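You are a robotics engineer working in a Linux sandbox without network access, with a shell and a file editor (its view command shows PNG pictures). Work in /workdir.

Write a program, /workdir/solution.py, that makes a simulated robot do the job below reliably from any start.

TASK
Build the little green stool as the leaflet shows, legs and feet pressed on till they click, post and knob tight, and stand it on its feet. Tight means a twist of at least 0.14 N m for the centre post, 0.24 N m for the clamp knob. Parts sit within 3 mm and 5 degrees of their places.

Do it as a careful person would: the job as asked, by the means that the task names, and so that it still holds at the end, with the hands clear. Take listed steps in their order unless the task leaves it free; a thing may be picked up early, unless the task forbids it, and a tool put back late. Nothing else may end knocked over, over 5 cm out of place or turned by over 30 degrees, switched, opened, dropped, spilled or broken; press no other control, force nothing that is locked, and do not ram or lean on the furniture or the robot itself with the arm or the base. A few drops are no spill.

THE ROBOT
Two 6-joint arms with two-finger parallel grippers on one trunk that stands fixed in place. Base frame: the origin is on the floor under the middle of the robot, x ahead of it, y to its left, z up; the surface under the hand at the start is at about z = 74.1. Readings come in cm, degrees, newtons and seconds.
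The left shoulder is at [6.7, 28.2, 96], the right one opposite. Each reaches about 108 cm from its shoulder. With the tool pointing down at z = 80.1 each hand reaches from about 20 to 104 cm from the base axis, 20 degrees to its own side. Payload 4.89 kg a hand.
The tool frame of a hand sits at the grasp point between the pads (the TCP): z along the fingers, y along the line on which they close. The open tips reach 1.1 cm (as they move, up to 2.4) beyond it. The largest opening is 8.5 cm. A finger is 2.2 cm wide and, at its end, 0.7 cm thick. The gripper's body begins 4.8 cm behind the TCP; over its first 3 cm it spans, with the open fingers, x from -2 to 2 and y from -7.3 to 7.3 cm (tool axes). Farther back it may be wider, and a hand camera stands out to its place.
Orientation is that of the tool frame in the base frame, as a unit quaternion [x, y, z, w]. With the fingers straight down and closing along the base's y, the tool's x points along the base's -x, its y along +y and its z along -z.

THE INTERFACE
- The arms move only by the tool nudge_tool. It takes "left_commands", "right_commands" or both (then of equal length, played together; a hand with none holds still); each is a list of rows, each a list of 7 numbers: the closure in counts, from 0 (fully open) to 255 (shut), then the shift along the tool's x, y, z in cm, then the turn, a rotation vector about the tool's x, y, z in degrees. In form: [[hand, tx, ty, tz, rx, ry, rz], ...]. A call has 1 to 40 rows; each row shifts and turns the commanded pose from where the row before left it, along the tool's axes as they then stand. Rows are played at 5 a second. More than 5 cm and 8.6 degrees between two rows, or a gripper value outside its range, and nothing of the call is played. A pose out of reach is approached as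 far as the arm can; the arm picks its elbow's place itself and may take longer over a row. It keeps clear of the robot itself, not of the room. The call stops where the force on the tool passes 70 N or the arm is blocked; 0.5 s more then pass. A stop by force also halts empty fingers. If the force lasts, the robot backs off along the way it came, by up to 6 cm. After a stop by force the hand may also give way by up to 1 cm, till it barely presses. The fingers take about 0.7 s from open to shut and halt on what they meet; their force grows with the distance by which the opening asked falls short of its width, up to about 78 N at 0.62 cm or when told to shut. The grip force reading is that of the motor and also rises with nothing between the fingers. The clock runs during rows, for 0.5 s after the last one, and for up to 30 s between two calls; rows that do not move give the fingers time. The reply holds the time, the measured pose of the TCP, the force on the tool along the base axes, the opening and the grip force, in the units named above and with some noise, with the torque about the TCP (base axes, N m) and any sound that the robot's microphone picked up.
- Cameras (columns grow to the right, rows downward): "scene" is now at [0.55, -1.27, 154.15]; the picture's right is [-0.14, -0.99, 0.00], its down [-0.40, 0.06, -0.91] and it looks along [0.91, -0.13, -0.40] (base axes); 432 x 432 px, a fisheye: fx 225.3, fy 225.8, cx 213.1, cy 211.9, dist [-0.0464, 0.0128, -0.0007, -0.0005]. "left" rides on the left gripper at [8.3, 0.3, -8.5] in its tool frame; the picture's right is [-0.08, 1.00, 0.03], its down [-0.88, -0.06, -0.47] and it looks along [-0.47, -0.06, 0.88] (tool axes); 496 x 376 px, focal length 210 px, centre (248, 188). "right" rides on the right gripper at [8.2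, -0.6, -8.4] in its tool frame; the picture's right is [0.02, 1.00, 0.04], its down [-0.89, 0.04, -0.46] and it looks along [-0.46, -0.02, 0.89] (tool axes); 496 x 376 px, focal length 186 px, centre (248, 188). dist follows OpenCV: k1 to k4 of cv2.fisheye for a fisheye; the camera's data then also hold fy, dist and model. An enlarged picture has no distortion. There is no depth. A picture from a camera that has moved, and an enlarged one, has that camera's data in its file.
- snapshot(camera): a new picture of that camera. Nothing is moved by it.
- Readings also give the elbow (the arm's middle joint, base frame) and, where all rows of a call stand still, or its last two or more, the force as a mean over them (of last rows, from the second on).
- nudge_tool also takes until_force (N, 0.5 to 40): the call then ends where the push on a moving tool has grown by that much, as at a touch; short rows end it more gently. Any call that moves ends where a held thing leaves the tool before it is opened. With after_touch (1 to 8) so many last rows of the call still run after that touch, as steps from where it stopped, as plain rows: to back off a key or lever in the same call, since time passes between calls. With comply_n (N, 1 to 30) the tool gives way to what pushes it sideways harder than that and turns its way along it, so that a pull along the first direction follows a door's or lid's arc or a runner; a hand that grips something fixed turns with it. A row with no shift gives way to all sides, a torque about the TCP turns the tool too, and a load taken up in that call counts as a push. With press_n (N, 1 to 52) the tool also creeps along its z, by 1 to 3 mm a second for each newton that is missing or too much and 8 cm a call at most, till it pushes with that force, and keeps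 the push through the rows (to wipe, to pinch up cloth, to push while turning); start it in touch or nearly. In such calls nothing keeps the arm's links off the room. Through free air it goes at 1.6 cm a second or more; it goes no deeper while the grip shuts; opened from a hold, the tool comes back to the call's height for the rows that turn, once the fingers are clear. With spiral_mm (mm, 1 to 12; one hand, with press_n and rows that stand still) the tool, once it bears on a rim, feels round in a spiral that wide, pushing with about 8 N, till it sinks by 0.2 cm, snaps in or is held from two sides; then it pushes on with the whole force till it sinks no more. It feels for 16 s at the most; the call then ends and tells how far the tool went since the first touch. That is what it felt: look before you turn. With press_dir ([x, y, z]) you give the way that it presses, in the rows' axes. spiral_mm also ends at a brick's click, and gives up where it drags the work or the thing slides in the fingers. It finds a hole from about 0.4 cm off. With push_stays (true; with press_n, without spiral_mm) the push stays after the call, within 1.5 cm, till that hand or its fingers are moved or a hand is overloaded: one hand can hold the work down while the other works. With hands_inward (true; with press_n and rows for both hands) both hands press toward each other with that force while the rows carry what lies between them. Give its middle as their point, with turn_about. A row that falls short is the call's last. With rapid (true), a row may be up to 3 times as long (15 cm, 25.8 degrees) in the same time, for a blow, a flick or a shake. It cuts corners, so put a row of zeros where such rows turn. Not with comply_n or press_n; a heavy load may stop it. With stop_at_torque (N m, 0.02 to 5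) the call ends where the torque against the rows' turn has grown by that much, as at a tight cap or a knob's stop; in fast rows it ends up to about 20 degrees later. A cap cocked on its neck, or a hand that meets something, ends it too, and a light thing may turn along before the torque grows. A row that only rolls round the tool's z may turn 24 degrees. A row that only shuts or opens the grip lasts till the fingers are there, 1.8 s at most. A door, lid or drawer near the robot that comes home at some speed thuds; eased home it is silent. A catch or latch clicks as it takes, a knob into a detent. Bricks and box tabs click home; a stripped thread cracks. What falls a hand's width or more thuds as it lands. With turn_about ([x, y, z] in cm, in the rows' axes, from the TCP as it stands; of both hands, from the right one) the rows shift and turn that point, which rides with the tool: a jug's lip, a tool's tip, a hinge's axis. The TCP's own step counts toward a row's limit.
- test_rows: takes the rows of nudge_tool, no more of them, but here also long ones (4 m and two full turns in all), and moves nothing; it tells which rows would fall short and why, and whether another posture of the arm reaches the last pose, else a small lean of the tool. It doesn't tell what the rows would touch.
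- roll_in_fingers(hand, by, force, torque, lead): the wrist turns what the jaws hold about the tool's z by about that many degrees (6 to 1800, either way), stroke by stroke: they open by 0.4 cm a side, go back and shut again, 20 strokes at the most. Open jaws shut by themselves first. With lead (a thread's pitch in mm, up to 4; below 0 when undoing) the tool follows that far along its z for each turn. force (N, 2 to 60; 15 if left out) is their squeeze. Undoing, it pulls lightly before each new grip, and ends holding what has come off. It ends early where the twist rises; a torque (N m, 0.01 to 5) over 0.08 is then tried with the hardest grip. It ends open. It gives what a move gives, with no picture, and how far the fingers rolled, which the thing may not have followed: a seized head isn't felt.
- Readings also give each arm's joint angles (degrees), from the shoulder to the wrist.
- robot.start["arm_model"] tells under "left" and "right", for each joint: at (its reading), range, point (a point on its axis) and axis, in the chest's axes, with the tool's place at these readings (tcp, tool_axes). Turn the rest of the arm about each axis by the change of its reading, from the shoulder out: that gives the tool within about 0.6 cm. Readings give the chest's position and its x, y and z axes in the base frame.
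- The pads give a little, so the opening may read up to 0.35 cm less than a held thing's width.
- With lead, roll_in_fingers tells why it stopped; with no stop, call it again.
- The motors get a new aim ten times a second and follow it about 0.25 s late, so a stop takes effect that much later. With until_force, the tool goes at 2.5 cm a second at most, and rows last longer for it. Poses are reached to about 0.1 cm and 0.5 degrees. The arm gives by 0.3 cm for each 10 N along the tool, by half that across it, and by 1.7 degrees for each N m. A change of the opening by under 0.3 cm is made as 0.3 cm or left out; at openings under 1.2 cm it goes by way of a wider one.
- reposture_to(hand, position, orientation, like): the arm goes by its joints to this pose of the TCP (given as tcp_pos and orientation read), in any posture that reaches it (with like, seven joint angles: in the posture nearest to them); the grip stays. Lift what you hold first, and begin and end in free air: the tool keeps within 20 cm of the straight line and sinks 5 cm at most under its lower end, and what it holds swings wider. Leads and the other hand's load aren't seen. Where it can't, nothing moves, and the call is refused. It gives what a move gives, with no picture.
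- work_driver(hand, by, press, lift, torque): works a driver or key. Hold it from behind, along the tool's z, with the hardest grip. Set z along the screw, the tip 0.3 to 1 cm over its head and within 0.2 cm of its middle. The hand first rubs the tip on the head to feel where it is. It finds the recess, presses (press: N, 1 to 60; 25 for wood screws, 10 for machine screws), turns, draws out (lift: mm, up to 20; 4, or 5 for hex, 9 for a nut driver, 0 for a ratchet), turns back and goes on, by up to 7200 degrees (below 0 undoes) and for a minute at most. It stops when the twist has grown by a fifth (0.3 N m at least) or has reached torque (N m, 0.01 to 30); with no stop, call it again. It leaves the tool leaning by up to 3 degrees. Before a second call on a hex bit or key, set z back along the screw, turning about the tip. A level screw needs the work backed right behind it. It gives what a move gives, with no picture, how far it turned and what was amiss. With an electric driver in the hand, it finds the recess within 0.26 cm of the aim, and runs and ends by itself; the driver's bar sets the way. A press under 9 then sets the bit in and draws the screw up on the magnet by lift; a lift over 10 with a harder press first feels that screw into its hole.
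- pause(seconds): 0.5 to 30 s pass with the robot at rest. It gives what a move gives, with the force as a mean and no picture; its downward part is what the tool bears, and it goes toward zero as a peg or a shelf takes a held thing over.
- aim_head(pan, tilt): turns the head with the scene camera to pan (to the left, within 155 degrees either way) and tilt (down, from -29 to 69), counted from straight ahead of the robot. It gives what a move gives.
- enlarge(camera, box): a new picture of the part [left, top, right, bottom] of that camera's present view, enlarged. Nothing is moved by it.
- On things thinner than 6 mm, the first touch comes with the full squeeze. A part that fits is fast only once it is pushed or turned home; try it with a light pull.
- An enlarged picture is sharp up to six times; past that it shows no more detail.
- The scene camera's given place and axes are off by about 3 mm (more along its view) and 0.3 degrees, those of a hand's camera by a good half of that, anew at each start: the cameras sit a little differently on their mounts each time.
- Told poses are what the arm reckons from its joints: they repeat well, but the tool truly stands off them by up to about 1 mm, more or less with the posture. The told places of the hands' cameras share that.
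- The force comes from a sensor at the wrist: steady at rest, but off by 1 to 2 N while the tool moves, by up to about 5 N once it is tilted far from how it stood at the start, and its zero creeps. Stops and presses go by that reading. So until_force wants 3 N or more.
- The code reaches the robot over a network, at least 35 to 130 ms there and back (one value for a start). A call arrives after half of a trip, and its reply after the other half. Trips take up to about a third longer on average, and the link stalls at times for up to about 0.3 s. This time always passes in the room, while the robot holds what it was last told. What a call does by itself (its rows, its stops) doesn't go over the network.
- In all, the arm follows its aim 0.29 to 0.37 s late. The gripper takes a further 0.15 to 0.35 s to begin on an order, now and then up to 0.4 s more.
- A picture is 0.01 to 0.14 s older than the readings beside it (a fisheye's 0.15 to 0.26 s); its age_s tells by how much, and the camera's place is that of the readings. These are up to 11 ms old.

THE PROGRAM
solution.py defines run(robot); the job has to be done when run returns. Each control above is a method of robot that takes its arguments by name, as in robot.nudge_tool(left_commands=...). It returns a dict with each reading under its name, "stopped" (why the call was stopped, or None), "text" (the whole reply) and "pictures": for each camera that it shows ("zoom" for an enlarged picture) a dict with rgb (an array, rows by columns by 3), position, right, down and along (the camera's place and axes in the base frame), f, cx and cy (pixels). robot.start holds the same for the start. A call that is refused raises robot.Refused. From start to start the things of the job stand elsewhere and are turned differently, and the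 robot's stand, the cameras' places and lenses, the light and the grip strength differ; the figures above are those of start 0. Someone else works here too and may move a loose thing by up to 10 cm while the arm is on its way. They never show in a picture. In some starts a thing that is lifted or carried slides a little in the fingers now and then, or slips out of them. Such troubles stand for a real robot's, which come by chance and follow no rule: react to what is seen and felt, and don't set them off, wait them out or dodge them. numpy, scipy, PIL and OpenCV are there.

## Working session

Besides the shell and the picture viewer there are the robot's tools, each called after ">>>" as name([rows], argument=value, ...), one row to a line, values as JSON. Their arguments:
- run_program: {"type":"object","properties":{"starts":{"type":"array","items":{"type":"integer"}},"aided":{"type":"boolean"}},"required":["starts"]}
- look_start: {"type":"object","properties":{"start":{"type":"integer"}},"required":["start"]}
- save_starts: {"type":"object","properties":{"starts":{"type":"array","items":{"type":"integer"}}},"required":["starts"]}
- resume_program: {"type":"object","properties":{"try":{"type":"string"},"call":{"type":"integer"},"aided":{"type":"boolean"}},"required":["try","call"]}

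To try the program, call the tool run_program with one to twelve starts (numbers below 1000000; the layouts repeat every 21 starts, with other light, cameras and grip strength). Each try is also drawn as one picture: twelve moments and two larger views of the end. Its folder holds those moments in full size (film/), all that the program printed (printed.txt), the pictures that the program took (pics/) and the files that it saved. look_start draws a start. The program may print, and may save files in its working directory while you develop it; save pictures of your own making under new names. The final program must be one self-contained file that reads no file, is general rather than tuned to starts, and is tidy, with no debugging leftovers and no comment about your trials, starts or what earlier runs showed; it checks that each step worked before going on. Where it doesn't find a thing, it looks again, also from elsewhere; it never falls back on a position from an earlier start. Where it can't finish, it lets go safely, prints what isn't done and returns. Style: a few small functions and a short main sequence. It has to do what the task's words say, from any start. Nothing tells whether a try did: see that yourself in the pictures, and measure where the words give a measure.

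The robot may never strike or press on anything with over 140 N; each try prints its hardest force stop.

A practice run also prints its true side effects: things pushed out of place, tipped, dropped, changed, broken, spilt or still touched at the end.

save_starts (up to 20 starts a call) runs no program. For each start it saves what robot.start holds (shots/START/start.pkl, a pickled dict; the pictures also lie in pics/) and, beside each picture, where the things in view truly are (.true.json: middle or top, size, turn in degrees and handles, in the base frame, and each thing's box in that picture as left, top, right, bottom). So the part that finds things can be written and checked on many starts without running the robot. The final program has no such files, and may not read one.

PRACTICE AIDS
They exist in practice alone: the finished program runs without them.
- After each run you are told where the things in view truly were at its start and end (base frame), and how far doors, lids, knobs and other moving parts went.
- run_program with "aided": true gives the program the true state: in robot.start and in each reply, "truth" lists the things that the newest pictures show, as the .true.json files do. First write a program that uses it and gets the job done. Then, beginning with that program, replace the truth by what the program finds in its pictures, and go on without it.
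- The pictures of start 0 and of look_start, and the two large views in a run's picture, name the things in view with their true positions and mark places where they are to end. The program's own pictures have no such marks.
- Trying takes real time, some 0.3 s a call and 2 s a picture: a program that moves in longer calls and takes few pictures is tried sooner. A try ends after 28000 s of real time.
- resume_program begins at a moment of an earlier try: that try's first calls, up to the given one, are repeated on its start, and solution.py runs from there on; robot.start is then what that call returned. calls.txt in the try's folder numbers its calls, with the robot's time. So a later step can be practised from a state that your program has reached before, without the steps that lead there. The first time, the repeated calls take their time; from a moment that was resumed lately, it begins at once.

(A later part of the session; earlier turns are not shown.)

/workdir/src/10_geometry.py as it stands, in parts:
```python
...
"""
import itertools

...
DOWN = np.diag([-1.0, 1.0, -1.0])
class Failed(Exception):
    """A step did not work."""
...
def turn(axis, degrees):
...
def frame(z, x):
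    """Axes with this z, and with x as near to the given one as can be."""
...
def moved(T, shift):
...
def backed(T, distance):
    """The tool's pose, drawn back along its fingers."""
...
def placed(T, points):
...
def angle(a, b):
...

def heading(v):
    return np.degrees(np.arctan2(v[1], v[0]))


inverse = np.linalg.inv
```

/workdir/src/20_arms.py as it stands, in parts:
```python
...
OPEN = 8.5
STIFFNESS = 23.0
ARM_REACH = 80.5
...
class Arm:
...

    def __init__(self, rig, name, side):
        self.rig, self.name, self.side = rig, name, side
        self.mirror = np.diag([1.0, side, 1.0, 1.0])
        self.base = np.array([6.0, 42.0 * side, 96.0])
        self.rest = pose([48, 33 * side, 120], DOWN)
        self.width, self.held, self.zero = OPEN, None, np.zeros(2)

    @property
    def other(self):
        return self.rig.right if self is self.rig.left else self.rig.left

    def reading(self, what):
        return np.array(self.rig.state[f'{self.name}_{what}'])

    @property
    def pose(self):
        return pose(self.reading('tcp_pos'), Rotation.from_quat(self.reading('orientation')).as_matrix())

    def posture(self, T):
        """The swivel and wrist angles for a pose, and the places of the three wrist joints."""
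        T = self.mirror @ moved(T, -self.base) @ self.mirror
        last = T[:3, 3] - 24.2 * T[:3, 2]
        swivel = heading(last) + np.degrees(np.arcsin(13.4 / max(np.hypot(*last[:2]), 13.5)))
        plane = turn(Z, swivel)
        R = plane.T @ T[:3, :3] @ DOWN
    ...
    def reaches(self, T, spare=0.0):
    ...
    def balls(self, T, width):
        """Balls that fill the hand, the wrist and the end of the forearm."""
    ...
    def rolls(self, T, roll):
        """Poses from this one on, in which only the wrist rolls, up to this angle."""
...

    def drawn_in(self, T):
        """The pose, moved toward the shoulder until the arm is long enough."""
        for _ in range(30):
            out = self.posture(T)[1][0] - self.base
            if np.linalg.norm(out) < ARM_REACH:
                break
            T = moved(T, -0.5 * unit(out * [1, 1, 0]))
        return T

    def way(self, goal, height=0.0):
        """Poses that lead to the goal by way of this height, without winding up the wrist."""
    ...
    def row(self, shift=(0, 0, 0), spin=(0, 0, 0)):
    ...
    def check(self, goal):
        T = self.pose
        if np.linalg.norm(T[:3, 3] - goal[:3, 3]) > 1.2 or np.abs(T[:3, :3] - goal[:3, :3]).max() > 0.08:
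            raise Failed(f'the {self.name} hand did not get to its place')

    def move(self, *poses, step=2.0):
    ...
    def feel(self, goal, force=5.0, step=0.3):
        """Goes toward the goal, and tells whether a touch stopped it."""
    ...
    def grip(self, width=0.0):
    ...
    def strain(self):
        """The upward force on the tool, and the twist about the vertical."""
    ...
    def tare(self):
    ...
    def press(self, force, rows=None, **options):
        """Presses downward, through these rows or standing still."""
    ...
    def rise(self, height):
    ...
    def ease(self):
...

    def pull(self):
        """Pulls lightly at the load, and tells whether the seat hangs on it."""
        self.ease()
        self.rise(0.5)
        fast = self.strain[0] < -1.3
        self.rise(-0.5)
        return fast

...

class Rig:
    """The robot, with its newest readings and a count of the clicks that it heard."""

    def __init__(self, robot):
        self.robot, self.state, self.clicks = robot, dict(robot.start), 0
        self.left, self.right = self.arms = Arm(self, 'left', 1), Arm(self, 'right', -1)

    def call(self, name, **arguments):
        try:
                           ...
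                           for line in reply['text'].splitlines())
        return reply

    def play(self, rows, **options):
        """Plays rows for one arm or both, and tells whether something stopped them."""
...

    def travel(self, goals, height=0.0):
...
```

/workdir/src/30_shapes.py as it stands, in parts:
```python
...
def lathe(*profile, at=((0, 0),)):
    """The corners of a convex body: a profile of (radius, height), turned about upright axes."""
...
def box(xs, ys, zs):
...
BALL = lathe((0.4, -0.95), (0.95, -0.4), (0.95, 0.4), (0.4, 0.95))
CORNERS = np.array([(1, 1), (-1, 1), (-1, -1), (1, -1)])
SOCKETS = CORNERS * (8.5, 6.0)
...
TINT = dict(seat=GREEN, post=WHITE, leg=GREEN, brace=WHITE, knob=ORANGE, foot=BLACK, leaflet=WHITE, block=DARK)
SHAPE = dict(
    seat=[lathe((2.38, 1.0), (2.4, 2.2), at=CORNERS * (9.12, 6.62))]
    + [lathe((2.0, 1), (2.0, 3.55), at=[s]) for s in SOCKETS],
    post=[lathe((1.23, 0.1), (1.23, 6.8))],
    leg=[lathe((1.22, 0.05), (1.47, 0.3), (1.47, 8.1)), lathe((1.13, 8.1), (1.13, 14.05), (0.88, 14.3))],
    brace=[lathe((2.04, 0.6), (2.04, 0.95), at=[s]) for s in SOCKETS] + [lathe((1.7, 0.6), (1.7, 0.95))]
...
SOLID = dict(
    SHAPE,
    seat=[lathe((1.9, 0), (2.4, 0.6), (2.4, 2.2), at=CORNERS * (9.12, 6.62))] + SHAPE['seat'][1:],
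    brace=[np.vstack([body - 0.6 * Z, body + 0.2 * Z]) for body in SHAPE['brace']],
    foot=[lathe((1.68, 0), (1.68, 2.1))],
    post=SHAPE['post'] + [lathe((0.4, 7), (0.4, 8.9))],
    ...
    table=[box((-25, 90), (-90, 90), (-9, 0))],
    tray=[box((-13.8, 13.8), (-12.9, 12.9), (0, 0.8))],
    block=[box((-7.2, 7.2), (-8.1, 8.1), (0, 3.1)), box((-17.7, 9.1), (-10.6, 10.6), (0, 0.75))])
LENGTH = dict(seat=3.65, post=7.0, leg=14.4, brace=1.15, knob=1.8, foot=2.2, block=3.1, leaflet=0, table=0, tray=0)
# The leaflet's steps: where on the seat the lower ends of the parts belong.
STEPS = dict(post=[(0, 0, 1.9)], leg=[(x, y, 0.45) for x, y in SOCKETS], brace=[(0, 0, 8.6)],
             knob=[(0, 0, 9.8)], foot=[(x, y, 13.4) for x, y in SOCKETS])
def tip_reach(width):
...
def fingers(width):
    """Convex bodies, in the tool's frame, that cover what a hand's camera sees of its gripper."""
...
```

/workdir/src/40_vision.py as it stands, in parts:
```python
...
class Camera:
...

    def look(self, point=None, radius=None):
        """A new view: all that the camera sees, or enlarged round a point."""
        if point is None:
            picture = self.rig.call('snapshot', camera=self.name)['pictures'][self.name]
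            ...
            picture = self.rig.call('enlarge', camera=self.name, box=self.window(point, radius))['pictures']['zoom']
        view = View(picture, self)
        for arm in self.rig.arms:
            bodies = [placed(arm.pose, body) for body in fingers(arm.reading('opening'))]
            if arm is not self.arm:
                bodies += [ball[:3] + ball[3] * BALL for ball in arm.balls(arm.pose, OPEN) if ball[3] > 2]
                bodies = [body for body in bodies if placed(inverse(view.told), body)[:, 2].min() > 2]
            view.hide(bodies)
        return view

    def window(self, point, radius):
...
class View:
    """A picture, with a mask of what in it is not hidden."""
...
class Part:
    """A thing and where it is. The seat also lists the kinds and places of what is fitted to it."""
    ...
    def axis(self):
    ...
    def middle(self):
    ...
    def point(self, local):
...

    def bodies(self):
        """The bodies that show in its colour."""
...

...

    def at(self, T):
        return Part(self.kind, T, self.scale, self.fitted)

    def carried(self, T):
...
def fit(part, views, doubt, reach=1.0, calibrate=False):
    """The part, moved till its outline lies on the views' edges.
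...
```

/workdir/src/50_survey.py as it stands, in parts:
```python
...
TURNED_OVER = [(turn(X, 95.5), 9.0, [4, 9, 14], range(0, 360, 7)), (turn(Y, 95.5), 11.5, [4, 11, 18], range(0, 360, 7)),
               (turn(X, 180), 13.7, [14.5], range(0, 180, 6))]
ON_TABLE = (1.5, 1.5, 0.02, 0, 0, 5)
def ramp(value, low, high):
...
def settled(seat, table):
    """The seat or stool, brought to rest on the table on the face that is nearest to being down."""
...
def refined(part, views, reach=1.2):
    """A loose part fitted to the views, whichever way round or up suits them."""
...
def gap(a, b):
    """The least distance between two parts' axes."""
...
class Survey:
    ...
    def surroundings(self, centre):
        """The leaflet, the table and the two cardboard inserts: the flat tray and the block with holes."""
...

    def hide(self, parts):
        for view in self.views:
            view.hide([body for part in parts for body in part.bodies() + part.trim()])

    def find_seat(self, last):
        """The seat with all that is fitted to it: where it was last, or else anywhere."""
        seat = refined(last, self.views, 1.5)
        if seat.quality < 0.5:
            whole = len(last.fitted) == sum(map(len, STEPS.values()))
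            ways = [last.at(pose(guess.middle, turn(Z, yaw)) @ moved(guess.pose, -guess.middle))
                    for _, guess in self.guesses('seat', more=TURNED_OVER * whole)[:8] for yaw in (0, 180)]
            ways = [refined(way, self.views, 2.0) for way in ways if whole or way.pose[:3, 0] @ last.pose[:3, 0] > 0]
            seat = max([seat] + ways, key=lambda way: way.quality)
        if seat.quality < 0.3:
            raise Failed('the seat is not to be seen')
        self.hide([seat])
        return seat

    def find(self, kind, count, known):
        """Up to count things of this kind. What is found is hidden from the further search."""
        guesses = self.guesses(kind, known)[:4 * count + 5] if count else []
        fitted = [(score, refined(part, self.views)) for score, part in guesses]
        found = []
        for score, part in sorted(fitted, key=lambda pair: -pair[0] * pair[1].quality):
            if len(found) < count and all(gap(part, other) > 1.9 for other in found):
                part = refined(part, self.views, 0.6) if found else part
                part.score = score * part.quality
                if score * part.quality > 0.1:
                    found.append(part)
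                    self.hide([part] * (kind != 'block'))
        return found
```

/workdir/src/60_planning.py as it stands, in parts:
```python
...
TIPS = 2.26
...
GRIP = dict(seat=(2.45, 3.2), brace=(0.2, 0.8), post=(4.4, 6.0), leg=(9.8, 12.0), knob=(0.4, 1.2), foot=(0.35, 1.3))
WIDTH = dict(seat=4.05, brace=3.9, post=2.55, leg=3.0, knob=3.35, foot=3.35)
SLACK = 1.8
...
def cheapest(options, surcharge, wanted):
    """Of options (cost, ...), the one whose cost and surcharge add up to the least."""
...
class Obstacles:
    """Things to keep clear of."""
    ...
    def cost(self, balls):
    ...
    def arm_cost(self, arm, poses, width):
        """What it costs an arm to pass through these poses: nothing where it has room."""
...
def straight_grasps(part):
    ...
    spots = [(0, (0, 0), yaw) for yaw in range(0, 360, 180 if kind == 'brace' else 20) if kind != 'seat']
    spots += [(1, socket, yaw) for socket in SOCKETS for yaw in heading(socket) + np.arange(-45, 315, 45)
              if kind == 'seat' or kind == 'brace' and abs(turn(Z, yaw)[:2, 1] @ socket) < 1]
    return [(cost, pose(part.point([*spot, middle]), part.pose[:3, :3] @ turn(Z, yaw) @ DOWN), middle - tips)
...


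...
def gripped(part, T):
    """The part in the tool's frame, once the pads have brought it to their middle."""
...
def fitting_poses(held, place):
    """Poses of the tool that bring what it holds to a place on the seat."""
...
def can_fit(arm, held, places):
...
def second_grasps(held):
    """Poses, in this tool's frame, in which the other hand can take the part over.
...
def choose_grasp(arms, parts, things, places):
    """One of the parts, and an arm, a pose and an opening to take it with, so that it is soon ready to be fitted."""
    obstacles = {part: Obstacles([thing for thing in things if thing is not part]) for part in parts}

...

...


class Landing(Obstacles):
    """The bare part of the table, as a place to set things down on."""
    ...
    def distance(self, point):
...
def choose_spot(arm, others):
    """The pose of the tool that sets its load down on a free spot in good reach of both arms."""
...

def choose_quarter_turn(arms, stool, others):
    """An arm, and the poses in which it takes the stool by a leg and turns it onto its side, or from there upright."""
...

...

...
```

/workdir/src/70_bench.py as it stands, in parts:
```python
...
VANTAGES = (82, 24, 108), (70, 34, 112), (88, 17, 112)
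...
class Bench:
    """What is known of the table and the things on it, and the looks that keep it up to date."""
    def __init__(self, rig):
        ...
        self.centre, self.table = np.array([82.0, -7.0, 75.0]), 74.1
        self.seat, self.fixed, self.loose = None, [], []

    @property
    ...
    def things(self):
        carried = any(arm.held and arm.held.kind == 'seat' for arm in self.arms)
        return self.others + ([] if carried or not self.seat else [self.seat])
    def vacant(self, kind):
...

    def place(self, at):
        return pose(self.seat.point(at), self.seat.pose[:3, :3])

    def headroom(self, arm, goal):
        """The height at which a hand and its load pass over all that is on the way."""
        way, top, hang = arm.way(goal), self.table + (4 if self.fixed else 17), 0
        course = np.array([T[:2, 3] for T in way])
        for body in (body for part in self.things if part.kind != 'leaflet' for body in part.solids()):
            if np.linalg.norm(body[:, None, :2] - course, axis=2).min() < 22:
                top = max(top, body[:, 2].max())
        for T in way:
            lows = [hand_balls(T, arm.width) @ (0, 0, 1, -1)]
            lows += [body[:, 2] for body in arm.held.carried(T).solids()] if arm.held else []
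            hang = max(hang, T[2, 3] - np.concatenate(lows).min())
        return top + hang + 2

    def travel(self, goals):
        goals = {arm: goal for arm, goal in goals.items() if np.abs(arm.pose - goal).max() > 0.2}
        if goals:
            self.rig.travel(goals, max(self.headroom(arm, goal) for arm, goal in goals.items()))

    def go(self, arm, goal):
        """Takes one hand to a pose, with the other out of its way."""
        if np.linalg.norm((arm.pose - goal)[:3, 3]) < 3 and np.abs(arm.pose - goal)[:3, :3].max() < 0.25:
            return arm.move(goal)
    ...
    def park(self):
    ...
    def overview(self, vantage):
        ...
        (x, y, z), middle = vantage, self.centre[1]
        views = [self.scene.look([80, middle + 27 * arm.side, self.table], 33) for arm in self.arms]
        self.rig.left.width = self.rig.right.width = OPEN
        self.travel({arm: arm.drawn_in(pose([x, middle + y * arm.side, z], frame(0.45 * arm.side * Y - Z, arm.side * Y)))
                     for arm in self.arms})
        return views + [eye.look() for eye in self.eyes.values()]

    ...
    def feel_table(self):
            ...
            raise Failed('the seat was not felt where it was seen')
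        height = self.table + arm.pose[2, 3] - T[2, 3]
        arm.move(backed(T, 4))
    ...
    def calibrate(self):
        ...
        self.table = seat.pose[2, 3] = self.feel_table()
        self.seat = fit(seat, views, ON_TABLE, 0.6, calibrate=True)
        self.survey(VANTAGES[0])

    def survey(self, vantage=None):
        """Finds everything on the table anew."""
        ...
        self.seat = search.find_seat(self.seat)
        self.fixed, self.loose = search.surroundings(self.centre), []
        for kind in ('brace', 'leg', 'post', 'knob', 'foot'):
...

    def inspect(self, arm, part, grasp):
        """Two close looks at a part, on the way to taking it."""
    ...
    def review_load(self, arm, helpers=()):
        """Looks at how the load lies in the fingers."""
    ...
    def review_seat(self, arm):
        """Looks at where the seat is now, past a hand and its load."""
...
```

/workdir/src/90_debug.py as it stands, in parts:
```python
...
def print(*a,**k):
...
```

```bash
cd /workdir && cp -r src /tmp/src_v1 && python - <<'E'
import re
def sub(f,a,b,n=1):
    s=open('src/'+f).read();assert s.count(a)>=1,(f,a);open('src/'+f,'w').write(s.replace(a,b) if n==0 else s.replace(a,b,n))
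f='10_geometry.py'
sub(f,'''def heading(v):''','''def apart(A, B):
    return np.linalg.norm(A[:3, 3] - B[:3, 3])


def heading(v):''')
f='20_arms.py'
sub(f,'STIFFNESS = 23.0','STIFFNESS = 19.0')
sub(f,'''        T = self.pose
        if np.linalg.norm(T[:3, 3] - goal[:3, 3]) > 1.2 or np.abs(T[:3, :3] - goal[:3, :3]).max() > 0.08:''','''        if apart(self.pose, goal) > 1.2 or np.abs(self.pose - goal)[:3, :3].max() > 0.08:''')
s=open('src/'+f).read()
a=s.index('    def pull(self):');b=s.index('class Rig:')
s=s[:a]+'''    @property
    def empty(self):
        return self.reading('opening') < 1 or self.reading('gripper_force') < 4

    def release(self):
        self.held = None
        self.grip(min(self.reading('opening') + 1.8, OPEN))


'''+s[b:]
open('src/'+f,'w').write(s)
sub(f,'''        return reply

''','''        for arm in self.arms:
            if arm.held and arm.empty:
                kind, arm.held = arm.held.kind, None
                raise Failed(f'the {kind} slipped out of the {arm.name} hand')
        return reply

''')
f='30_shapes.py'
sub(f,'''    seat=[lathe((1.9, 0), (2.4, 0.6), (2.4, 2.2), at=CORNERS * (9.12, 6.62))] + SHAPE['seat'][1:],
''','''    seat=[lathe((1.9, 0), (2.4, 0.6), at=CORNERS * (9.12, 6.62)), lathe((1.4, 0.6), (1.4, 1.9), (0.4, 3.1))]
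    + SHAPE['seat'][1:] + [box(np.multiply(xs, sign), np.multiply(ys, sign), (0.6, 2.2)) for sign in (1, -1)
                           for xs, ys in (((-10, 10), (8.6, 9)), ((11.1, 11.5), (-7.5, 7.5)))],
''')
sub(f,'''    tray=[box((-13.8, 13.8), (-12.9, 12.9), (0, 0.8))],
    block=[box((-7.2, 7.2), (-8.1, 8.1), (0, 3.1)), box((-17.7, 9.1), (-10.6, 10.6), (0, 0.75))])
LENGTH = dict(seat=3.65, post=7.0, leg=14.4, brace=1.15, knob=1.8, foot=2.2, block=3.1, leaflet=0, table=0, tray=0)
''','''    tray=[box((-13.8, 13.8), (-12.9, 12.9), (0, 0.8))] + [box((-3, 12.5), (y - 1, y + 1), (0, 1.4)) for y in (-9, 9)],
    block=[box((-7.2, 7.2), (-8.1, 8.1), (0, 3.1)), box((-17.7, 9.1), (-10.6, 10.6), (0, 0.75)),
           lathe((0.5, 0), (0.5, 2.1), at=[(-13.2, 4.8)])],
    snag=[0.05 * BALL])
LENGTH = dict(dict.fromkeys(SOLID, 0), seat=3.65, post=7.0, leg=14.4, brace=1.15, knob=1.8, foot=2.2, block=3.1)
''')
E
cat exp/e7.py | head -80
```

```text
def sock(g,i,j,z):
    t=g.truth('stool seat')[0];y=t['yaw']
    return np.array([*t['centre'][:2],z])+1.007*(8.5*i*d(y)+6*j*d(y+90))
HULL=np.array([[8.5*i,y*j,z] for i in(-1,1) for j in (-1,1) for y,z in((8.4,0),(9,.6),(9,2.1),(7.7,15.5),(7.7,13.3))])*1.007
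def run(robot):
    g=Rig(robot);L,R=g.L,g.R
    g.call('pause',seconds=.5);tr(g,'stool seat')
    for ij in ((1,-1),(1,1),(-1,1),(-1,-1)):
        P=pose(sock(g,*ij,92.4));R.grip=255;R.move(shifted(P,[0,0,2]),P)
        R.play([[255,0,0,0,0,0,0]]*8,press_n=52);R.move(shifted(P,[0,0,4]))
    tr(g,'stool seat')
    P=pose(sock(g,0,0,86.7),orient(160));R.grip=cnt(4.6);R.move(shifted(P,[0,0,9]));R.move(P,step=1);R.hand(255)
    r=R.play([[255,0,0,0,0,0,12]]*26,press_n=16,stop_at_torque=0.3);tr(g,'clamp knob','stool seat')
    for k in range(2):
        r=R.play([[255,0,0,0,0,0,0]]*3+[[255,0,0,0,0,0,1.5]]*2+[[255,0,0,0,0,0,0]]*3,press_n=18)
    tr(g,'clamp knob','stool seat')
    R.hand(cnt(4.6));R.move(shifted(R.T,[0,0,10]));R.move(pose([62,-20,102],orient(-30)),pose([62,-20,102],orient(100)));tr(g,'stool seat')
    t=g.truth('stool seat')[0];S=pose([*t['centre'][:2],74.1],rot(UP,t['yaw']+180))
    for step,(el,ang) in enumerate(((30,95.5),(-30,84.5))):
        z=-np.array([0,np.cos(np.radians(el)),np.sin(np.radians(el))])
        Gs=pose(np.array([-8.5,6,5.9 if el>0 else 6.5])*1.007-1.1*z,frame(z,UP))
        G=S@Gs;R.grip=cnt(4.8)
        R.move(shifted(G,-7*G[:3,2]+[0,0,8]),shifted(G,-5*G[:3,2]));R.move(G,step=.5,until_force=5);R.hand(255);g.snap('right');g.zoom('scene',[180,160,300,280])
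        path=[];c=(S@[0,0,7.75,1])[:3]
        for a in np.linspace(0,ang,13):
            Rs=S[:3,:3]@rot([1,0,0],a);p=c-Rs@[0,0,7.75];p[2]=74.1+2-(HULL@Rs.T)[:,2].min();path.append(pose(p,Rs))
        R.move(path[0]@Gs,step=.5,still=3);tr(g,'stool seat')
        R.move(*[p@Gs for p in path[1:]],turn=5,still=3);tr(g,'stool seat')
        R.move(shifted(path[-1]@Gs,[0,0,-3]),step=.15,until_force=6);tr(g,'stool seat')
        R.hand(cnt(4.8));R.move(shifted(R.T,-6*R.T[:3,2]));tr(g,'stool seat');g.zoom('scene',[180,160,300,280])
        S=shifted(path[-1],[0,0,-2]);log('expected',S@[0,0,1.83,1])
    log(g.truth('stool seat'))
```

```bash
cd /workdir && cat > src/80_steps.py <<'E'


# ---------------------------------------------------------------- handling

def close_on(arm, part):
    """Shuts the fingers, lightly on a rubber foot, and checks that they have the part. Returns it as it is held."""
    held, width = gripped(part, arm.pose), WIDTH[part.kind] * part.scale
    opening = arm.grip(width - 0.55 if part.kind == 'foot' else 0)
    if arm.empty or not -1.1 < opening - width < 0.6:
        raise Failed(f'the {arm.name} hand missed the {part.kind}')
    return held


def reach_round(bench, arm, part, T):
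    """Brings the open fingers down round a part. What stops them short is noted as a snag."""
    arm.move(backed(T, 5.5 if part.upright and LENGTH[part.kind] > 5 else 3.7))
    if arm.feel(T, 5, 0.4) and apart(arm.pose, T) > 0.6 and not part.upright:
        arm.feel(T, 12)
    if apart(arm.pose, T) > 0.8:
        tips = [(0, side * (arm.width / 2 + 0.35), tip_reach(arm.width)) for side in (-1, 1)]
        bench.snags += [Part('snag', pose(tip), 1.0) for tip in placed(arm.pose, tips)]
        raise Failed(f'the fingers met something beside the {part.kind}')


def pick(bench, kind, places=()):
    """Lifts a part of this kind off the table, and returns the arm that holds it."""
    part, arm, T, width = choose_grasp(bench.arms, bench.find(kind), bench.things + bench.snags, places)
    arm.width = max(width, 6.5)
    part = bench.inspect(arm, part, T)
    part, arm, T, width = choose_grasp(bench.arms, [part], bench.things + bench.snags, places)
    arm.width = width
    bench.go(arm, backed(T, 7.5))
    reach_round(bench, arm, part, T)
    arm.held = close_on(arm, part)
    bench.loose, bench.snags = [other for other in bench.loose if other is not part], []
    arm.move(arm.drawn_in(moved(arm.pose, 4 * Z)), step=1.2)
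    return arm


def lower(arm, T):
    """Lowers the load till the table bears it, lets go and draws back. Returns it as it then lies."""
    arm.feel(moved(T, -0.8 * Z), 4 + 3 * (arm.held.kind == 'seat'), 0.2)
    part = arm.held.carried(arm.pose)
    arm.release()
    arm.move(backed(arm.pose, 5))
    return part


def set_down(bench, arm):
    T = choose_spot(arm, bench.things)
    bench.go(arm, moved(T, 2.5 * Z))
    part = lower(arm, T)
    if part.kind == 'seat':
        bench.seat = settled(part, bench.table)
    else:
        bench.loose.append(part)


def hand_over(bench, giver, places):
    """Passes the load to the other hand, which takes it from another side."""
    taker = giver.other

    def second_grasp():
        options = [(0.1 * rank + 3 * (not can_fit(taker, gripped(giver.held, T), places)), T)
                   for rank, T in enumerate(second_grasps(giver.held))]
        return cheapest(options, lambda T: 0, f'hand the {giver.held.kind} over')[0]

    T = choose_meeting(giver, second_grasp(), bench.things)
    bench.go(giver, moved(T, (bench.headroom(giver, T) - T[2, 3]) * Z))
    taker.width = WIDTH[giver.held.kind] + SLACK
    bench.rig.travel({taker: backed(taker.unwound(giver.pose @ second_grasp()), 9)})
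    bench.review_load(giver, [bench.eyes[taker]])
    T = taker.unwound(giver.pose @ second_grasp())
    taker.move(backed(T, 5.5))
    if taker.feel(T, 8, 0.5):
        raise Failed('the hands did not meet as planned')
    taker.held = close_on(taker, giver.held.carried(giver.pose))
    giver.release()
    giver.move(backed(giver.pose, 6))
    return taker


def fetch(bench, kind):
    """Gets a part of this kind into a hand, held so that it can be fitted."""
    places = [bench.place(at) for at in bench.vacant(kind)]
    arm = next((arm for arm in bench.arms if arm.held), None) or pick(bench, kind, places)
    for _ in range(5):
        bench.review_load(arm)
        if can_fit(arm, arm.held, places):
            return arm
        if second_grasps(arm.held):
            arm = hand_over(bench, arm, places)
        else:
            set_down(bench, arm)
            arm = pick(bench, kind, places)
    raise Failed(f'no good hold on the {kind} was found')


# ---------------------------------------------------------------- fitting

# How far above its place a part first meets what it goes onto, and the twist that makes it tight (N m).
LEAD = dict(post=1.25, leg=3.2, brace=6.25, knob=1.0, foot=1.45)
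TIGHT = dict(post=0.14, knob=0.24)
STROKE = 320


def line_up(bench, arm, at):
    """Holds the load just over its place, after a look at both. Returns the tool's pose with the load home."""
    kind, obstacles = arm.held.kind, Obstacles(bench.things)

    def preference(T):
        if kind in TIGHT:
            return abs(arm.posture(T)[0][3] - arm.side * STROKE / 2) / 30
        return angle(T[:3, 0], (bench.seat.middle - T[:3, 3]) * (1, 1, 0)) / 90 * (kind != 'brace')

    def surcharge(T):
        return obstacles.arm_cost(arm, [moved(T, Z), moved(T, (LEAD[kind] + 1.5) * Z)], WIDTH[kind] + SLACK)

    def best(cost):
        options = [(cost(T), T) for T in fitting_poses(arm.held, bench.place(at))]
        return cheapest(options, surcharge, f'fit the {kind}')[0]

    bench.go(arm, moved(best(preference), (LEAD[kind] + 1.5) * Z))
    bench.review_load(arm)
    bench.review_seat(arm)
    home = best(lambda T: angle(T[:3, 0], arm.pose[:3, 0]))
    arm.move(moved(home, (LEAD[kind] + 0.7) * Z))
    arm.tare()
    return home


def enter(arm, home):
    """Lowers the load, feels round for the way in if it stops on a rim, and tells whether it went in."""
    rim = home[2, 3] + LEAD[arm.held.kind] - min(1.2, 0.4 * LEAD[arm.held.kind])
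    arm.feel(moved(home, -0.3 * Z), 5, 0.25)
    if arm.pose[2, 3] > rim:
        arm.press(12, spiral_mm=6)
    return arm.pose[2, 3] < rim


def holds_fast(bench, arm):
    """Lifts the load a little, and tells whether the seat comes along."""
    arm.ease()
    low = arm.pose
    arm.move(moved(low, 1.2 * Z), step=0.5)
    seen = fit(bench.seat.carried(pose(0.5 * Z)), bench.seat_views(arm), (0.5, 0.5, 1, 2, 2, 5), 1.3)
    arm.move(low, step=0.5)
    return seen.quality < 0.25 or (seen.pose @ inverse(bench.seat.pose) @ low - low)[2, 3] > 0.45


def stroke(arm, held, force):
    """Turns a part clockwise as far as the wrist goes, and tells whether its twist stopped that."""
    count = int(np.clip((arm.side * arm.posture(arm.pose)[0][3] + STROKE / 2) / 8, 1, 40))
    return arm.press(force, [arm.row(spin=-8 * held.axis)] * count, turn_about=held.middle.tolist(),
                     stop_at_torque=0.8 * TIGHT[held.kind])


def screw_on(bench, arm, home):
    """Sets the load on its stud and turns it once round. Tells whether the thread has caught."""
    if arm.held.kind == 'knob':
        arm.feel(home, 4, 0.2)
    elif not enter(arm, home):
        return False
    stroke(arm, arm.held, 10)
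    return holds_fast(bench, arm)


def comes_tight(arm, kind):
    """Twists on by degrees, pushing ever harder, and tells whether the twist gets well past the one asked."""
    for force in range(12, 45, 4):
        arm.press(force, [arm.row(), arm.row(spin=1.3 * Z)] + [arm.row()] * 3)
        if arm.strain[1] > 1.3 * TIGHT[kind] + 0.05:
            return True
    return False


def tighten(bench, kind):
    """Screws a part down, stroke by stroke, till it is tight. The push keeps the seat from turning along."""
    part = Part(kind, bench.place(STEPS[kind][0]), bench.seat.scale)
    T = pose(part.point(GRIP[kind][0] * Z) + (TIPS + 0.2) * Z, DOWN)
    arm = min(bench.arms, key=lambda arm: apart(arm.pose, T) + 100 * (not arm.reaches(T, 1)))
    arm.width = WIDTH[kind] + SLACK
    T = arm.rolls(T, arm.side * STROKE / 2)[-1]
    bench.go(arm, backed(T, 5))
    if arm.feel(T, 5, 0.5):
        raise Failed(f'the fingers did not get round the {kind}')
    for _ in range(12):
        arm.tare()
        tight = stroke(arm, close_on(arm, part), 16) and comes_tight(arm, kind)
        arm.ease()
        arm.release()
        if tight:
            return arm.move(backed(arm.pose, 5))
        arm.move(*arm.rolls(pose(T[:3, 3], frame(-Z, arm.pose[:3, 0])), arm.side * STROKE / 2))
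    raise Failed(f'the {kind} does not come tight')


def push_top(arm, part):
    """Pushes on a part's top with the shut fingertips, and a little harder if it does not click."""
    clicks = arm.rig.clicks
    edge = [-np.clip(8 * arm.pose[2, 0], -1, 1), 0, tip_reach(0)]
    top = moved(arm.pose, part.point(LENGTH[part.kind] * Z) - placed(arm.pose, edge))
    arm.move(moved(top, 1.5 * Z))
    arm.grip()
    if arm.feel(moved(top, -0.5 * Z)):
        arm.press(52)
        if arm.rig.clicks == clicks:
            arm.rise(-0.45)
        arm.ease()
    arm.move(moved(top, 1.5 * Z))


def press_on(bench, arm, home):
    """Presses the load on till it clicks: a leg in the fingers, a foot or a stubborn leg by its top."""
    clicks, part = arm.rig.clicks, arm.held.carried(home)
    if not enter(arm, home):
        return False
    for force in (30, 52):
        if part.kind == 'leg' and arm.rig.clicks == clicks:
            arm.press(force)
    if arm.rig.clicks == clicks:
        arm.ease()
        arm.release()
        push_top(arm, part)
    if arm.rig.clicks > clicks:
        return True
    arm.grip(WIDTH[part.kind] + SLACK)
    arm.feel(home)
    arm.held = close_on(arm, part)
    return holds_fast(bench, arm)


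def lay_on(bench, arm, home):
    """Lowers the brace over the legs, lets go, and presses on two of its arms to feel that it is down."""
    brace = arm.held.carried(home)
    if not enter(arm, home):
        return False
    arm.ease()
    arm.release()
    ways = [pose(brace.point(LENGTH['brace'] * Z) + tip_reach(arm.width) * Z,
                 frame(-Z, np.cross(bench.seat.pose[:3, :2] @ socket, Z))) for socket in SOCKETS]
    top = min(ways, key=lambda T: abs(arm.posture(T)[0][3] - 0.9 * arm.posture(arm.pose)[0][3]))
    height = arm.pose[2, 3] + 2.5
    arm.move(moved(arm.pose, 2.5 * Z), moved(top, (height - top[2, 3]) * Z))
    arm.feel(moved(top, -0.6 * Z), 15)
    if abs(arm.pose[2, 3] - top[2, 3]) > 0.45:
        raise Failed('the brace does not lie on the post')
    return True


FASTEN = dict(post=screw_on, leg=press_on, brace=lay_on, knob=screw_on, foot=press_on)


def mount(bench, kind):
    """Fetches one part and fits it, at the vacant place that the other arm would reach worst."""
    arm = fetch(bench, kind)
    at = max((at for at in bench.vacant(kind) if can_fit(arm, arm.held, [bench.place(at)])),
             key=lambda at: np.linalg.norm(bench.seat.point(at) - arm.other.base))
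    for _ in range(3):
        done = FASTEN[kind](bench, arm, line_up(bench, arm, at))
        bench.seat.fitted += ((kind, at),) * bool(done)
        arm.ease()
        if done and arm.held:
            arm.release()
        arm.move(moved(arm.pose, (4 if done else 1.5) * Z))
        if done:
            return
    raise Failed(f'the {kind} did not go on')


def bring_near(bench):
    """Moves the seat into better reach, if its sockets are too far to be worked on from above."""
    if max(np.hypot(*(bench.seat.point(at) - bench.rig.right.base)[:2]) for at in STEPS['leg']) > 86:
        set_down(bench, pick(bench, 'seat'))


def quarter_turn(bench):
    """Takes the stool by a leg and turns it a quarter of the way over."""
    arm, poses = choose_quarter_turn(bench.arms, bench.seat, bench.others)
    arm.width, held = WIDTH['leg'] + SLACK, bench.seat.carried(inverse(poses[0]))
    bench.go(arm, backed(poses[0], 5))
    bench.review_seat(arm)
    if arm.feel(bench.seat.pose @ inverse(held.pose), 6, 0.5) or abs(arm.grip() - WIDTH['leg']) > 0.5:
        raise Failed(f"the {arm.name} hand missed the stool's leg")
    arm.held = held
    arm.move(*poses[1:-1], step=1.0)
    bench.seat = settled(lower(arm, poses[-1]), bench.table)
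    bench.survey(VANTAGES[0])


# ---------------------------------------------------------------- the job

def free_hands(bench, keep_parts):
    """Opens the empty hands and draws them back, and sets down what the others hold."""
    for arm in bench.arms:
        if not arm.held and arm.pose[2, 3] < bench.table + 32:
            arm.release()
            arm.move(arm.drawn_in(backed(arm.pose, 6)))
    for arm in bench.arms:
        if arm.held and (arm.held.kind == 'seat' or not keep_parts):
            set_down(bench, arm)


def persist(bench, done, step, *arguments):
    """Does a step. After a mishap it frees the hands, looks at everything anew and tries again."""
    for attempt in range(6):
        try:
            if attempt:
                free_hands(bench, keep_parts=attempt != 3)
                bench.refresh()
            return done() or step(bench, *arguments)
        except Failed as mishap:
            print(f'Mishap: {mishap}.')
    raise Failed('too many mishaps')


def build(bench):
    persist(bench, bool, Bench.calibrate)
    for kind in STEPS:
        if kind in ('post', 'leg'):
            persist(bench, bool, bring_near)
        while bench.vacant(kind):
            persist(bench, lambda: not bench.vacant(kind), mount, kind)
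        if kind in TIGHT:
            persist(bench, bool, tighten, kind)
    while not bench.standing():
        persist(bench, bench.standing, quarter_turn)


def run(robot):
    bench = Bench(Rig(robot))
    try:
        build(bench)
        print('The stool is built and stands on its feet.')
    except Failed:
        print('Not done.')
    bench.park()
E
```

```text
(no output)
```

```bash
cd /workdir && cat > ed.py <<'E'
def sub(f,a,b):
    import glob;f=glob.glob('/workdir/src/%s*'%f)[0];s=open(f).read();assert s.count(a)==1,(f,s.count(a),a);open(f,'w').write(s.replace(a,b))
def cut(f,a,b,new):
    import glob;f=glob.glob('/workdir/src/%s*'%f)[0];s=open(f).read();assert s.count(a)==1,(f,s.count(a),a);i=s.index(a);j=s.index(b,i) if b else len(s);open(f,'w').write(s[:i]+new+s[j:])
E
python - <<'E'
from ed import *
sub('20','''    def drawn_in(self, T):''','''    def unwound(self, T):
        """The pose, or the same with the fingers swapped, whichever needs less roll of the wrist."""
        return min((T, T @ pose(axes=turn(Z, 180))), key=lambda T: abs(self.posture(T)[0][3]))

    def drawn_in(self, T):''')
cut('40','    def bodies(self):','    def at(self, T):','''    def place(self, at):
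        return pose(self.point(at), self.pose[:3, :3])

    def vacant(self, kind):
        return [at for at in STEPS[kind] if (kind, at) not in self.fitted]

    def fittings(self):
        return [Part(kind, self.place(at), self.scale) for kind, at in self.fitted]

    def bodies(self):
        """The bodies that show in its colour."""
        legs = [part for part in self.fittings() if part.kind == 'leg']
        return [part.point(body) for part in [self] + legs for body in SHAPE[part.kind]]

    def trim(self):
        """The bodies of other colours that are fitted to it."""
        return [body for part in self.fittings() if part.kind != 'leg' for body in part.solids()]

    def solids(self):
        return [part.point(body) for part in [self] + self.fittings() for body in SOLID[part.kind]]

''')
cut('50','    def hide(self, parts):',None,'''    def hide(self, parts):
        for view in self.views:
            view.hide([body for part in parts for body in part.bodies()])

    def find_seat(self, last):
        """The seat with all that is fitted to it: where it was last, or else anywhere."""
        seat = refined(last, self.views, 1.5)
        if seat.quality < 0.5:
            whole = not any(map(last.vacant, STEPS))
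            ways = [last.at(pose(guess.middle, turn(Z, yaw)) @ moved(guess.pose, -guess.middle))
                    for _, guess in self.guesses('seat', more=TURNED_OVER * whole)[:8] for yaw in (0, 180)]
            ways = [refined(way, self.views, 2.0) for way in ways if whole or way.pose[:3, 0] @ last.pose[:3, 0] > 0]
            seat = max([seat] + ways, key=lambda way: way.quality)
        if seat.quality < 0.3:
            raise Failed('the seat is not to be seen')
        return seat

    def find(self, kind, count, known, places=()):
        """Up to count things of this kind, on the table or at these places. They are hidden from the further search."""
        if not count:
            return []
        guesses = self.guesses(kind, known)[:4 * count + 5] + [(0.22, Part(kind, T, self.scale)) for T in places]
        fitted, found = [(score, refined(part, self.views)) for score, part in guesses], []
        for score, part in sorted(fitted, key=lambda pair: -pair[0] * pair[1].quality):
            if len(found) < count and all(gap(part, other) > 1.9 for other in found):
                part = refined(part, self.views, 0.6) if found else part
                if score * part.quality > 0.1:
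                    found.append(part)
                    self.hide([part] * (kind != 'block'))
        return found

    def find_loose(self, seat, fixed, held):
        """The parts that are neither fitted nor held. The seat is hidden only from the search for green ones."""
        found, due = [], next(filter(seat.vacant, STEPS), None)
        self.hide(seat.fittings())
        for kind in ('brace', 'leg', 'post', 'knob', 'foot'):
            shown, vacant = [view.clear for view in self.views], seat.vacant(kind)
            self.hide([seat] * (kind == 'leg'))
            found += self.find(kind, len(vacant) - held.count(kind), fixed + [seat],
                               [seat.place(at) for at in vacant if kind == due])
            for view, clear in zip(self.views, shown):
                view.clear = clear
            self.hide(found)
        return found
''')
sub('60','''    spots += [(1, socket, yaw) for socket in SOCKETS for yaw in heading(socket) + np.arange(-45, 315, 45)
              if kind == 'seat' or kind == 'brace' and abs(turn(Z, yaw)[:2, 1] @ socket) < 1]''','''    spots += [(1, at[:2], yaw) for at in part.vacant('leg') for yaw in heading(at) + np.arange(-45, 315, 45)
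              if kind == 'seat' or kind == 'brace' and abs(turn(Z, yaw)[:, 1] @ at) < 1]''')
sub('60','''Obstacles([thing for thing in things if thing is not part]) for part in parts}''','''Obstacles([thing for thing in things if thing is not part] + part.fittings()) for part in parts}''')
sub('60','''def choose_quarter_turn(''','''def choose_meeting(giver, second, seat, others):
    """The giver's pose for a hand-over beside the seat, with both hands leaning inward alike."""
    landing, leaflet = Landing(others), Obstacles([part for part in others if part.kind == 'leaflet'])
    own = frame(Z + second[:3, 2], Z - second[:3, 2])
    middle = pose(axes=frame(-Z, -giver.side * Y) @ own.T) @ pose(-second[:3, 3] / 2)
    away = landing.distance(seat.middle)
    cost = (3 * ramp(away, 23, 12) + 3 * ramp(landing.inland, 22, 6) + 0.5 * ramp(landing.free, 5, 0)
            + (away + landing.distance(giver.pose[:3, 3]) + np.abs(landing.SPOTS[..., 1])) / 80)
    options = [(cost[i, j], moved(middle, [*landing.SPOTS[i, j], landing.height])) for i, j in np.argwhere(cost < 5)]

    def surcharge(T):
        return sum(leaflet.arm_cost(arm, [moved(grasp, 9 * Z), backed(moved(grasp, 26 * Z), 9)], 5)
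                   for arm, grasp in ((giver, T), (giver.other, giver.other.unwound(T @ second))))

    return cheapest(options[::5], surcharge, 'bring the hands together')[0]


def choose_quarter_turn(''')
sub('70','''        self.seat, self.fixed, self.loose = None, [], []
''','''        self.seat, self.fixed, self.loose, self.snags = Part('seat', pose(self.centre), 1.0), [], [], []
        self.calibrated, self.tight = False, set()
''')
cut('70','''        carried = any(''','    def headroom(','''        return self.others + [self.seat] * all(load.kind != 'seat' for load in self.loads)

    @property
    def loads(self):
        return [arm.held.carried(arm.pose) for arm in self.arms if arm.held]

''')
sub('70','''np.linalg.norm((arm.pose - goal)[:3, 3]) < 3''','''apart(arm.pose, goal) < 3''')
sub('70','''        self.rig.left.width = self.rig.right.width = OPEN
''','''        for arm in self.arms:
            arm.width = arm.width if arm.held else OPEN
''')
sub('70','''        views = [self.scene.look([80, middle + 27 * arm.side, self.table], 33) for arm in self.arms]''','''        views = [self.scene.look(self.loads, [80, middle + 27 * arm.side, self.table], 33) for arm in self.arms]''')
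sub('70','''[eye.look() for eye''','''[eye.look(self.loads) for eye''')
sub('70','''        height = self.table + arm.pose[2, 3] - T[2, 3]''','''        height = self.table + arm.pose[2, 3] - T[2, 3] - 0.1''')
sub('70','''        self.seat = fit(seat, views, ON_TABLE, 0.6, calibrate=True)
        self.survey(VANTAGES[0])
''','''        self.seat = fit(seat, views, ON_TABLE, 0.6, calibrate=True)
        self.survey(VANTAGES[0])
        self.calibrated = True
''')
cut('70','''        self.fixed, self.loose = search''','''    def find(''','''        self.fixed = search.surroundings(self.centre, self.seat)
        self.loose = search.find_loose(self.seat, self.fixed, [load.kind for load in self.loads])

''')
cut('70','''    def inspect(''',None,'''    def close_up(self, camera, part):
        """An enlarged view of a part, in which the other things of its colour are hidden."""
        radius = 2.3 + np.linalg.norm(np.vstack(part.bodies()) - part.centre, axis=1).max()
        others = self.others if part.kind == 'seat' else self.things + self.seat.fittings()
        alike = [other for other in others if other is not part and TINT.get(other.kind) is TINT[part.kind]]
        return camera.look(alike, part.centre, radius)

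    def inspect(self, arm, part, grasp):
        """Two close looks at a part, on the way to taking it."""
        views, aside = [], backed(grasp, 14) @ pose(6 * Y * np.sign((arm.base - grasp[:3, 3]) @ grasp[:3, 1]))
        aside = arm.drawn_in(moved(aside, max(self.headroom(arm, aside) - aside[2, 3], 0) * Z))
        for T in (aside, backed(grasp, 7.5)):
            self.go(arm, T)
            views.append(self.close_up(self.eyes[arm], part))
        seen = refined(part, views, 1.3)
        if fit(seen, views[1:], np.full(6, 0.02), 0.2).quality < 0.3:
            raise Failed(f'the {part.kind} is no longer where it was seen')
        self.seat, *self.loose = (seen if known is part else known for known in [self.seat] + self.loose)
        return seen

    def review_load(self, arm, helpers=()):
        """Looks at how the load lies in the fingers."""
        load = arm.held.carried(arm.pose)
        views = [self.close_up(camera, load) for camera in (self.eyes[arm], self.scene, *helpers)]
        doubt = np.array((0.3, 0.3, 0.3, 3, 3, 3) if load.kind == 'brace' else (0.03, 0.3, 0.3, 3, 0.2, 0))
        near, far = fit(load, views, doubt, 1.0), fit(load, views, 3 * doubt, 2.2)
        seen = far if far.quality > near.quality + 0.1 else near
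        if seen.quality > 0.32:
            arm.held = seen.carried(inverse(arm.pose))

    def seat_views(self, arm):
        return [self.eyes[arm].look(self.loads), self.scene.look(self.loads, self.seat.centre, 18)]

    def review_seat(self, arm):
        """Looks at where the seat is now, past a hand and its load."""
        seat = refined(self.seat, self.seat_views(arm), 1.5)
        if seat.quality < 0.3:
            raise Failed('the seat is no longer where it was seen')
        self.seat = seat
''')
cut('40','''    def look(self, point''','''        if point is None''','''    def look(self, hidden=(), point=None, radius=None):
        """A new view, with the arms and these parts hidden: all that the camera sees, or enlarged round a point."""
''')
sub('40','''        view = View(picture, self)
        for arm in self.rig.arms:
            bodies = [placed(arm.pose, body) for body in fingers(arm.reading('opening'))]
            if arm is not self.arm:
                bodies += [ball[:3] + ball[3] * BALL for ball in arm.balls(arm.pose, OPEN) if ball[3] > 2]
                bodies = [body for body in bodies if placed(inverse(view.told), body)[:, 2].min() > 2]
            view.hide(bodies)
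        return view
''','''        view, bodies = View(picture, self), [body for part in hidden for body in part.bodies()]
        for arm in self.rig.arms:
            hand = [placed(arm.pose, body) for body in fingers(arm.reading('opening'))]
            if arm is self.arm:
                view.hide(hand)
            else:
                bodies += hand + [ball[:3] + ball[3] * BALL for ball in arm.balls(arm.pose, OPEN) if ball[3] > 2]
        view.hide([body for body in bodies if placed(inverse(view.told), body)[:, 2].min() > 2])
        return view
''')
cut('80','''def free_hands(''',None,'''def free_hands(bench, keep_parts=False):
    """Opens the empty hands and draws them back, and sets down what the others hold."""
    for arm in bench.arms:
        if not arm.held and arm.pose[2, 3] < bench.table + 32:
            arm.release()
            arm.move(arm.drawn_in(backed(arm.pose, 6)))
    for arm in bench.arms:
        if arm.held and (arm.held.kind == 'seat' or not keep_parts):
            set_down(bench, arm)


def remaining(bench):
    """What is still to be done, in the leaflet's order: a name, a step and its arguments."""
    steps = [] if bench.calibrated else [('find the parts', Bench.calibrate)]
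    for kind in STEPS:
        steps += [(f'fit a {kind}', mount, kind)] * len(bench.seat.vacant(kind))
        if kind in TIGHT and kind not in bench.tight:
            steps.append((f'tighten the {kind}', tighten, kind))
    return steps + ([] if bench.seat.axis[2] < -0.9 else [('stand the stool on its feet', quarter_turn)])


def run(robot):
    bench, mishaps = Bench(Rig(robot)), 0
    while remaining(bench) and mishaps < 7:
        try:
            if mishaps:
                free_hands(bench, keep_parts=mishaps != 4)
                if bench.calibrated:
                    bench.survey()
            for _, step, *arguments in remaining(bench)[:1]:
                step(bench, *arguments)
            mishaps = 0
        except Failed as mishap:
            print(f'Mishap: {mishap}.')
            mishaps += 1
    for step in (free_hands, Bench.park):
        with contextlib.suppress(Failed):
            step(bench)
    undone = ', '.join(name for name, *_ in remaining(bench))
    print(f'Not done: {undone}.' if undone else 'The stool is built and stands on its feet.')
''')
sub('10','import itertools','import contextlib\nimport itertools')
sub('80','''        if tight:
            return arm.move''','''        if tight:
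            bench.tight.add(kind)
            return arm.move''')
sub('80','''    arm = fetch(bench, kind)
''','''    if len(bench.seat.fitted) < 2 and not bench.loads:
        bring_near(bench)
    arm = fetch(bench, kind)
''')
sub('80','second_grasp(), bench.things)','second_grasp(), bench.seat, bench.others)')
s=open('src/80_steps.py').read()
s=s.replace('bench.place(','bench.seat.place(').replace('bench.vacant(','bench.seat.vacant(')
i=s.index('def bring_near');j=s.index('def quarter_turn');bn=s[i:j];s=s[:i]+s[j:];s=s.replace('def hand_over(',bn+'def hand_over(')
open('src/80_steps.py','w').write(s)
E
sed -n '/def surroundings/,/return \[leaflet/p' src/50_survey.py
```

```text
    def surroundings(self, centre):
        """The leaflet, the table and the two cardboard inserts: the flat tray and the block with holes."""
        def lighter(steps):
            return np.clip(steps @ (-0.6, 0, 1.4), -0.1, 0.3).mean(1)

        def warmer(steps):
            return np.clip(steps @ (1.6, 0, -1.2), -0.2, 0.4).mean(1)

        def different(steps):
            steps = np.clip(steps @ np.array([(1, -1, 0), (0, 0.25, 0), (0, -0.7, 0.7)]).T, -0.05, 0.05)
            return np.linalg.norm(steps.mean(1), axis=1) + 0.5 * np.linalg.norm(steps, axis=2).mean(1)

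        leaflet = self.sweep('leaflet', centre, range(10, 30), range(-15, 16), range(-21, 22, 3), lighter)
        leaflet = refined(leaflet, self.views, 2.0)
        table = self.sweep('table', leaflet.point(-44 * X), range(-7, 8), range(-12, 13), range(-16, 17), warmer)
        self.hide([leaflet])
        block = self.find('block', 1, [table])
        side = -1 if block and block[0].middle[1] < centre[1] else 1
        tray = self.sweep('tray', table.point([20, -32 * side, 0]), range(-10, 12), range(-10, 11), range(-30, 31, 4),
                          different)
        return [leaflet, table, tray] + block
```

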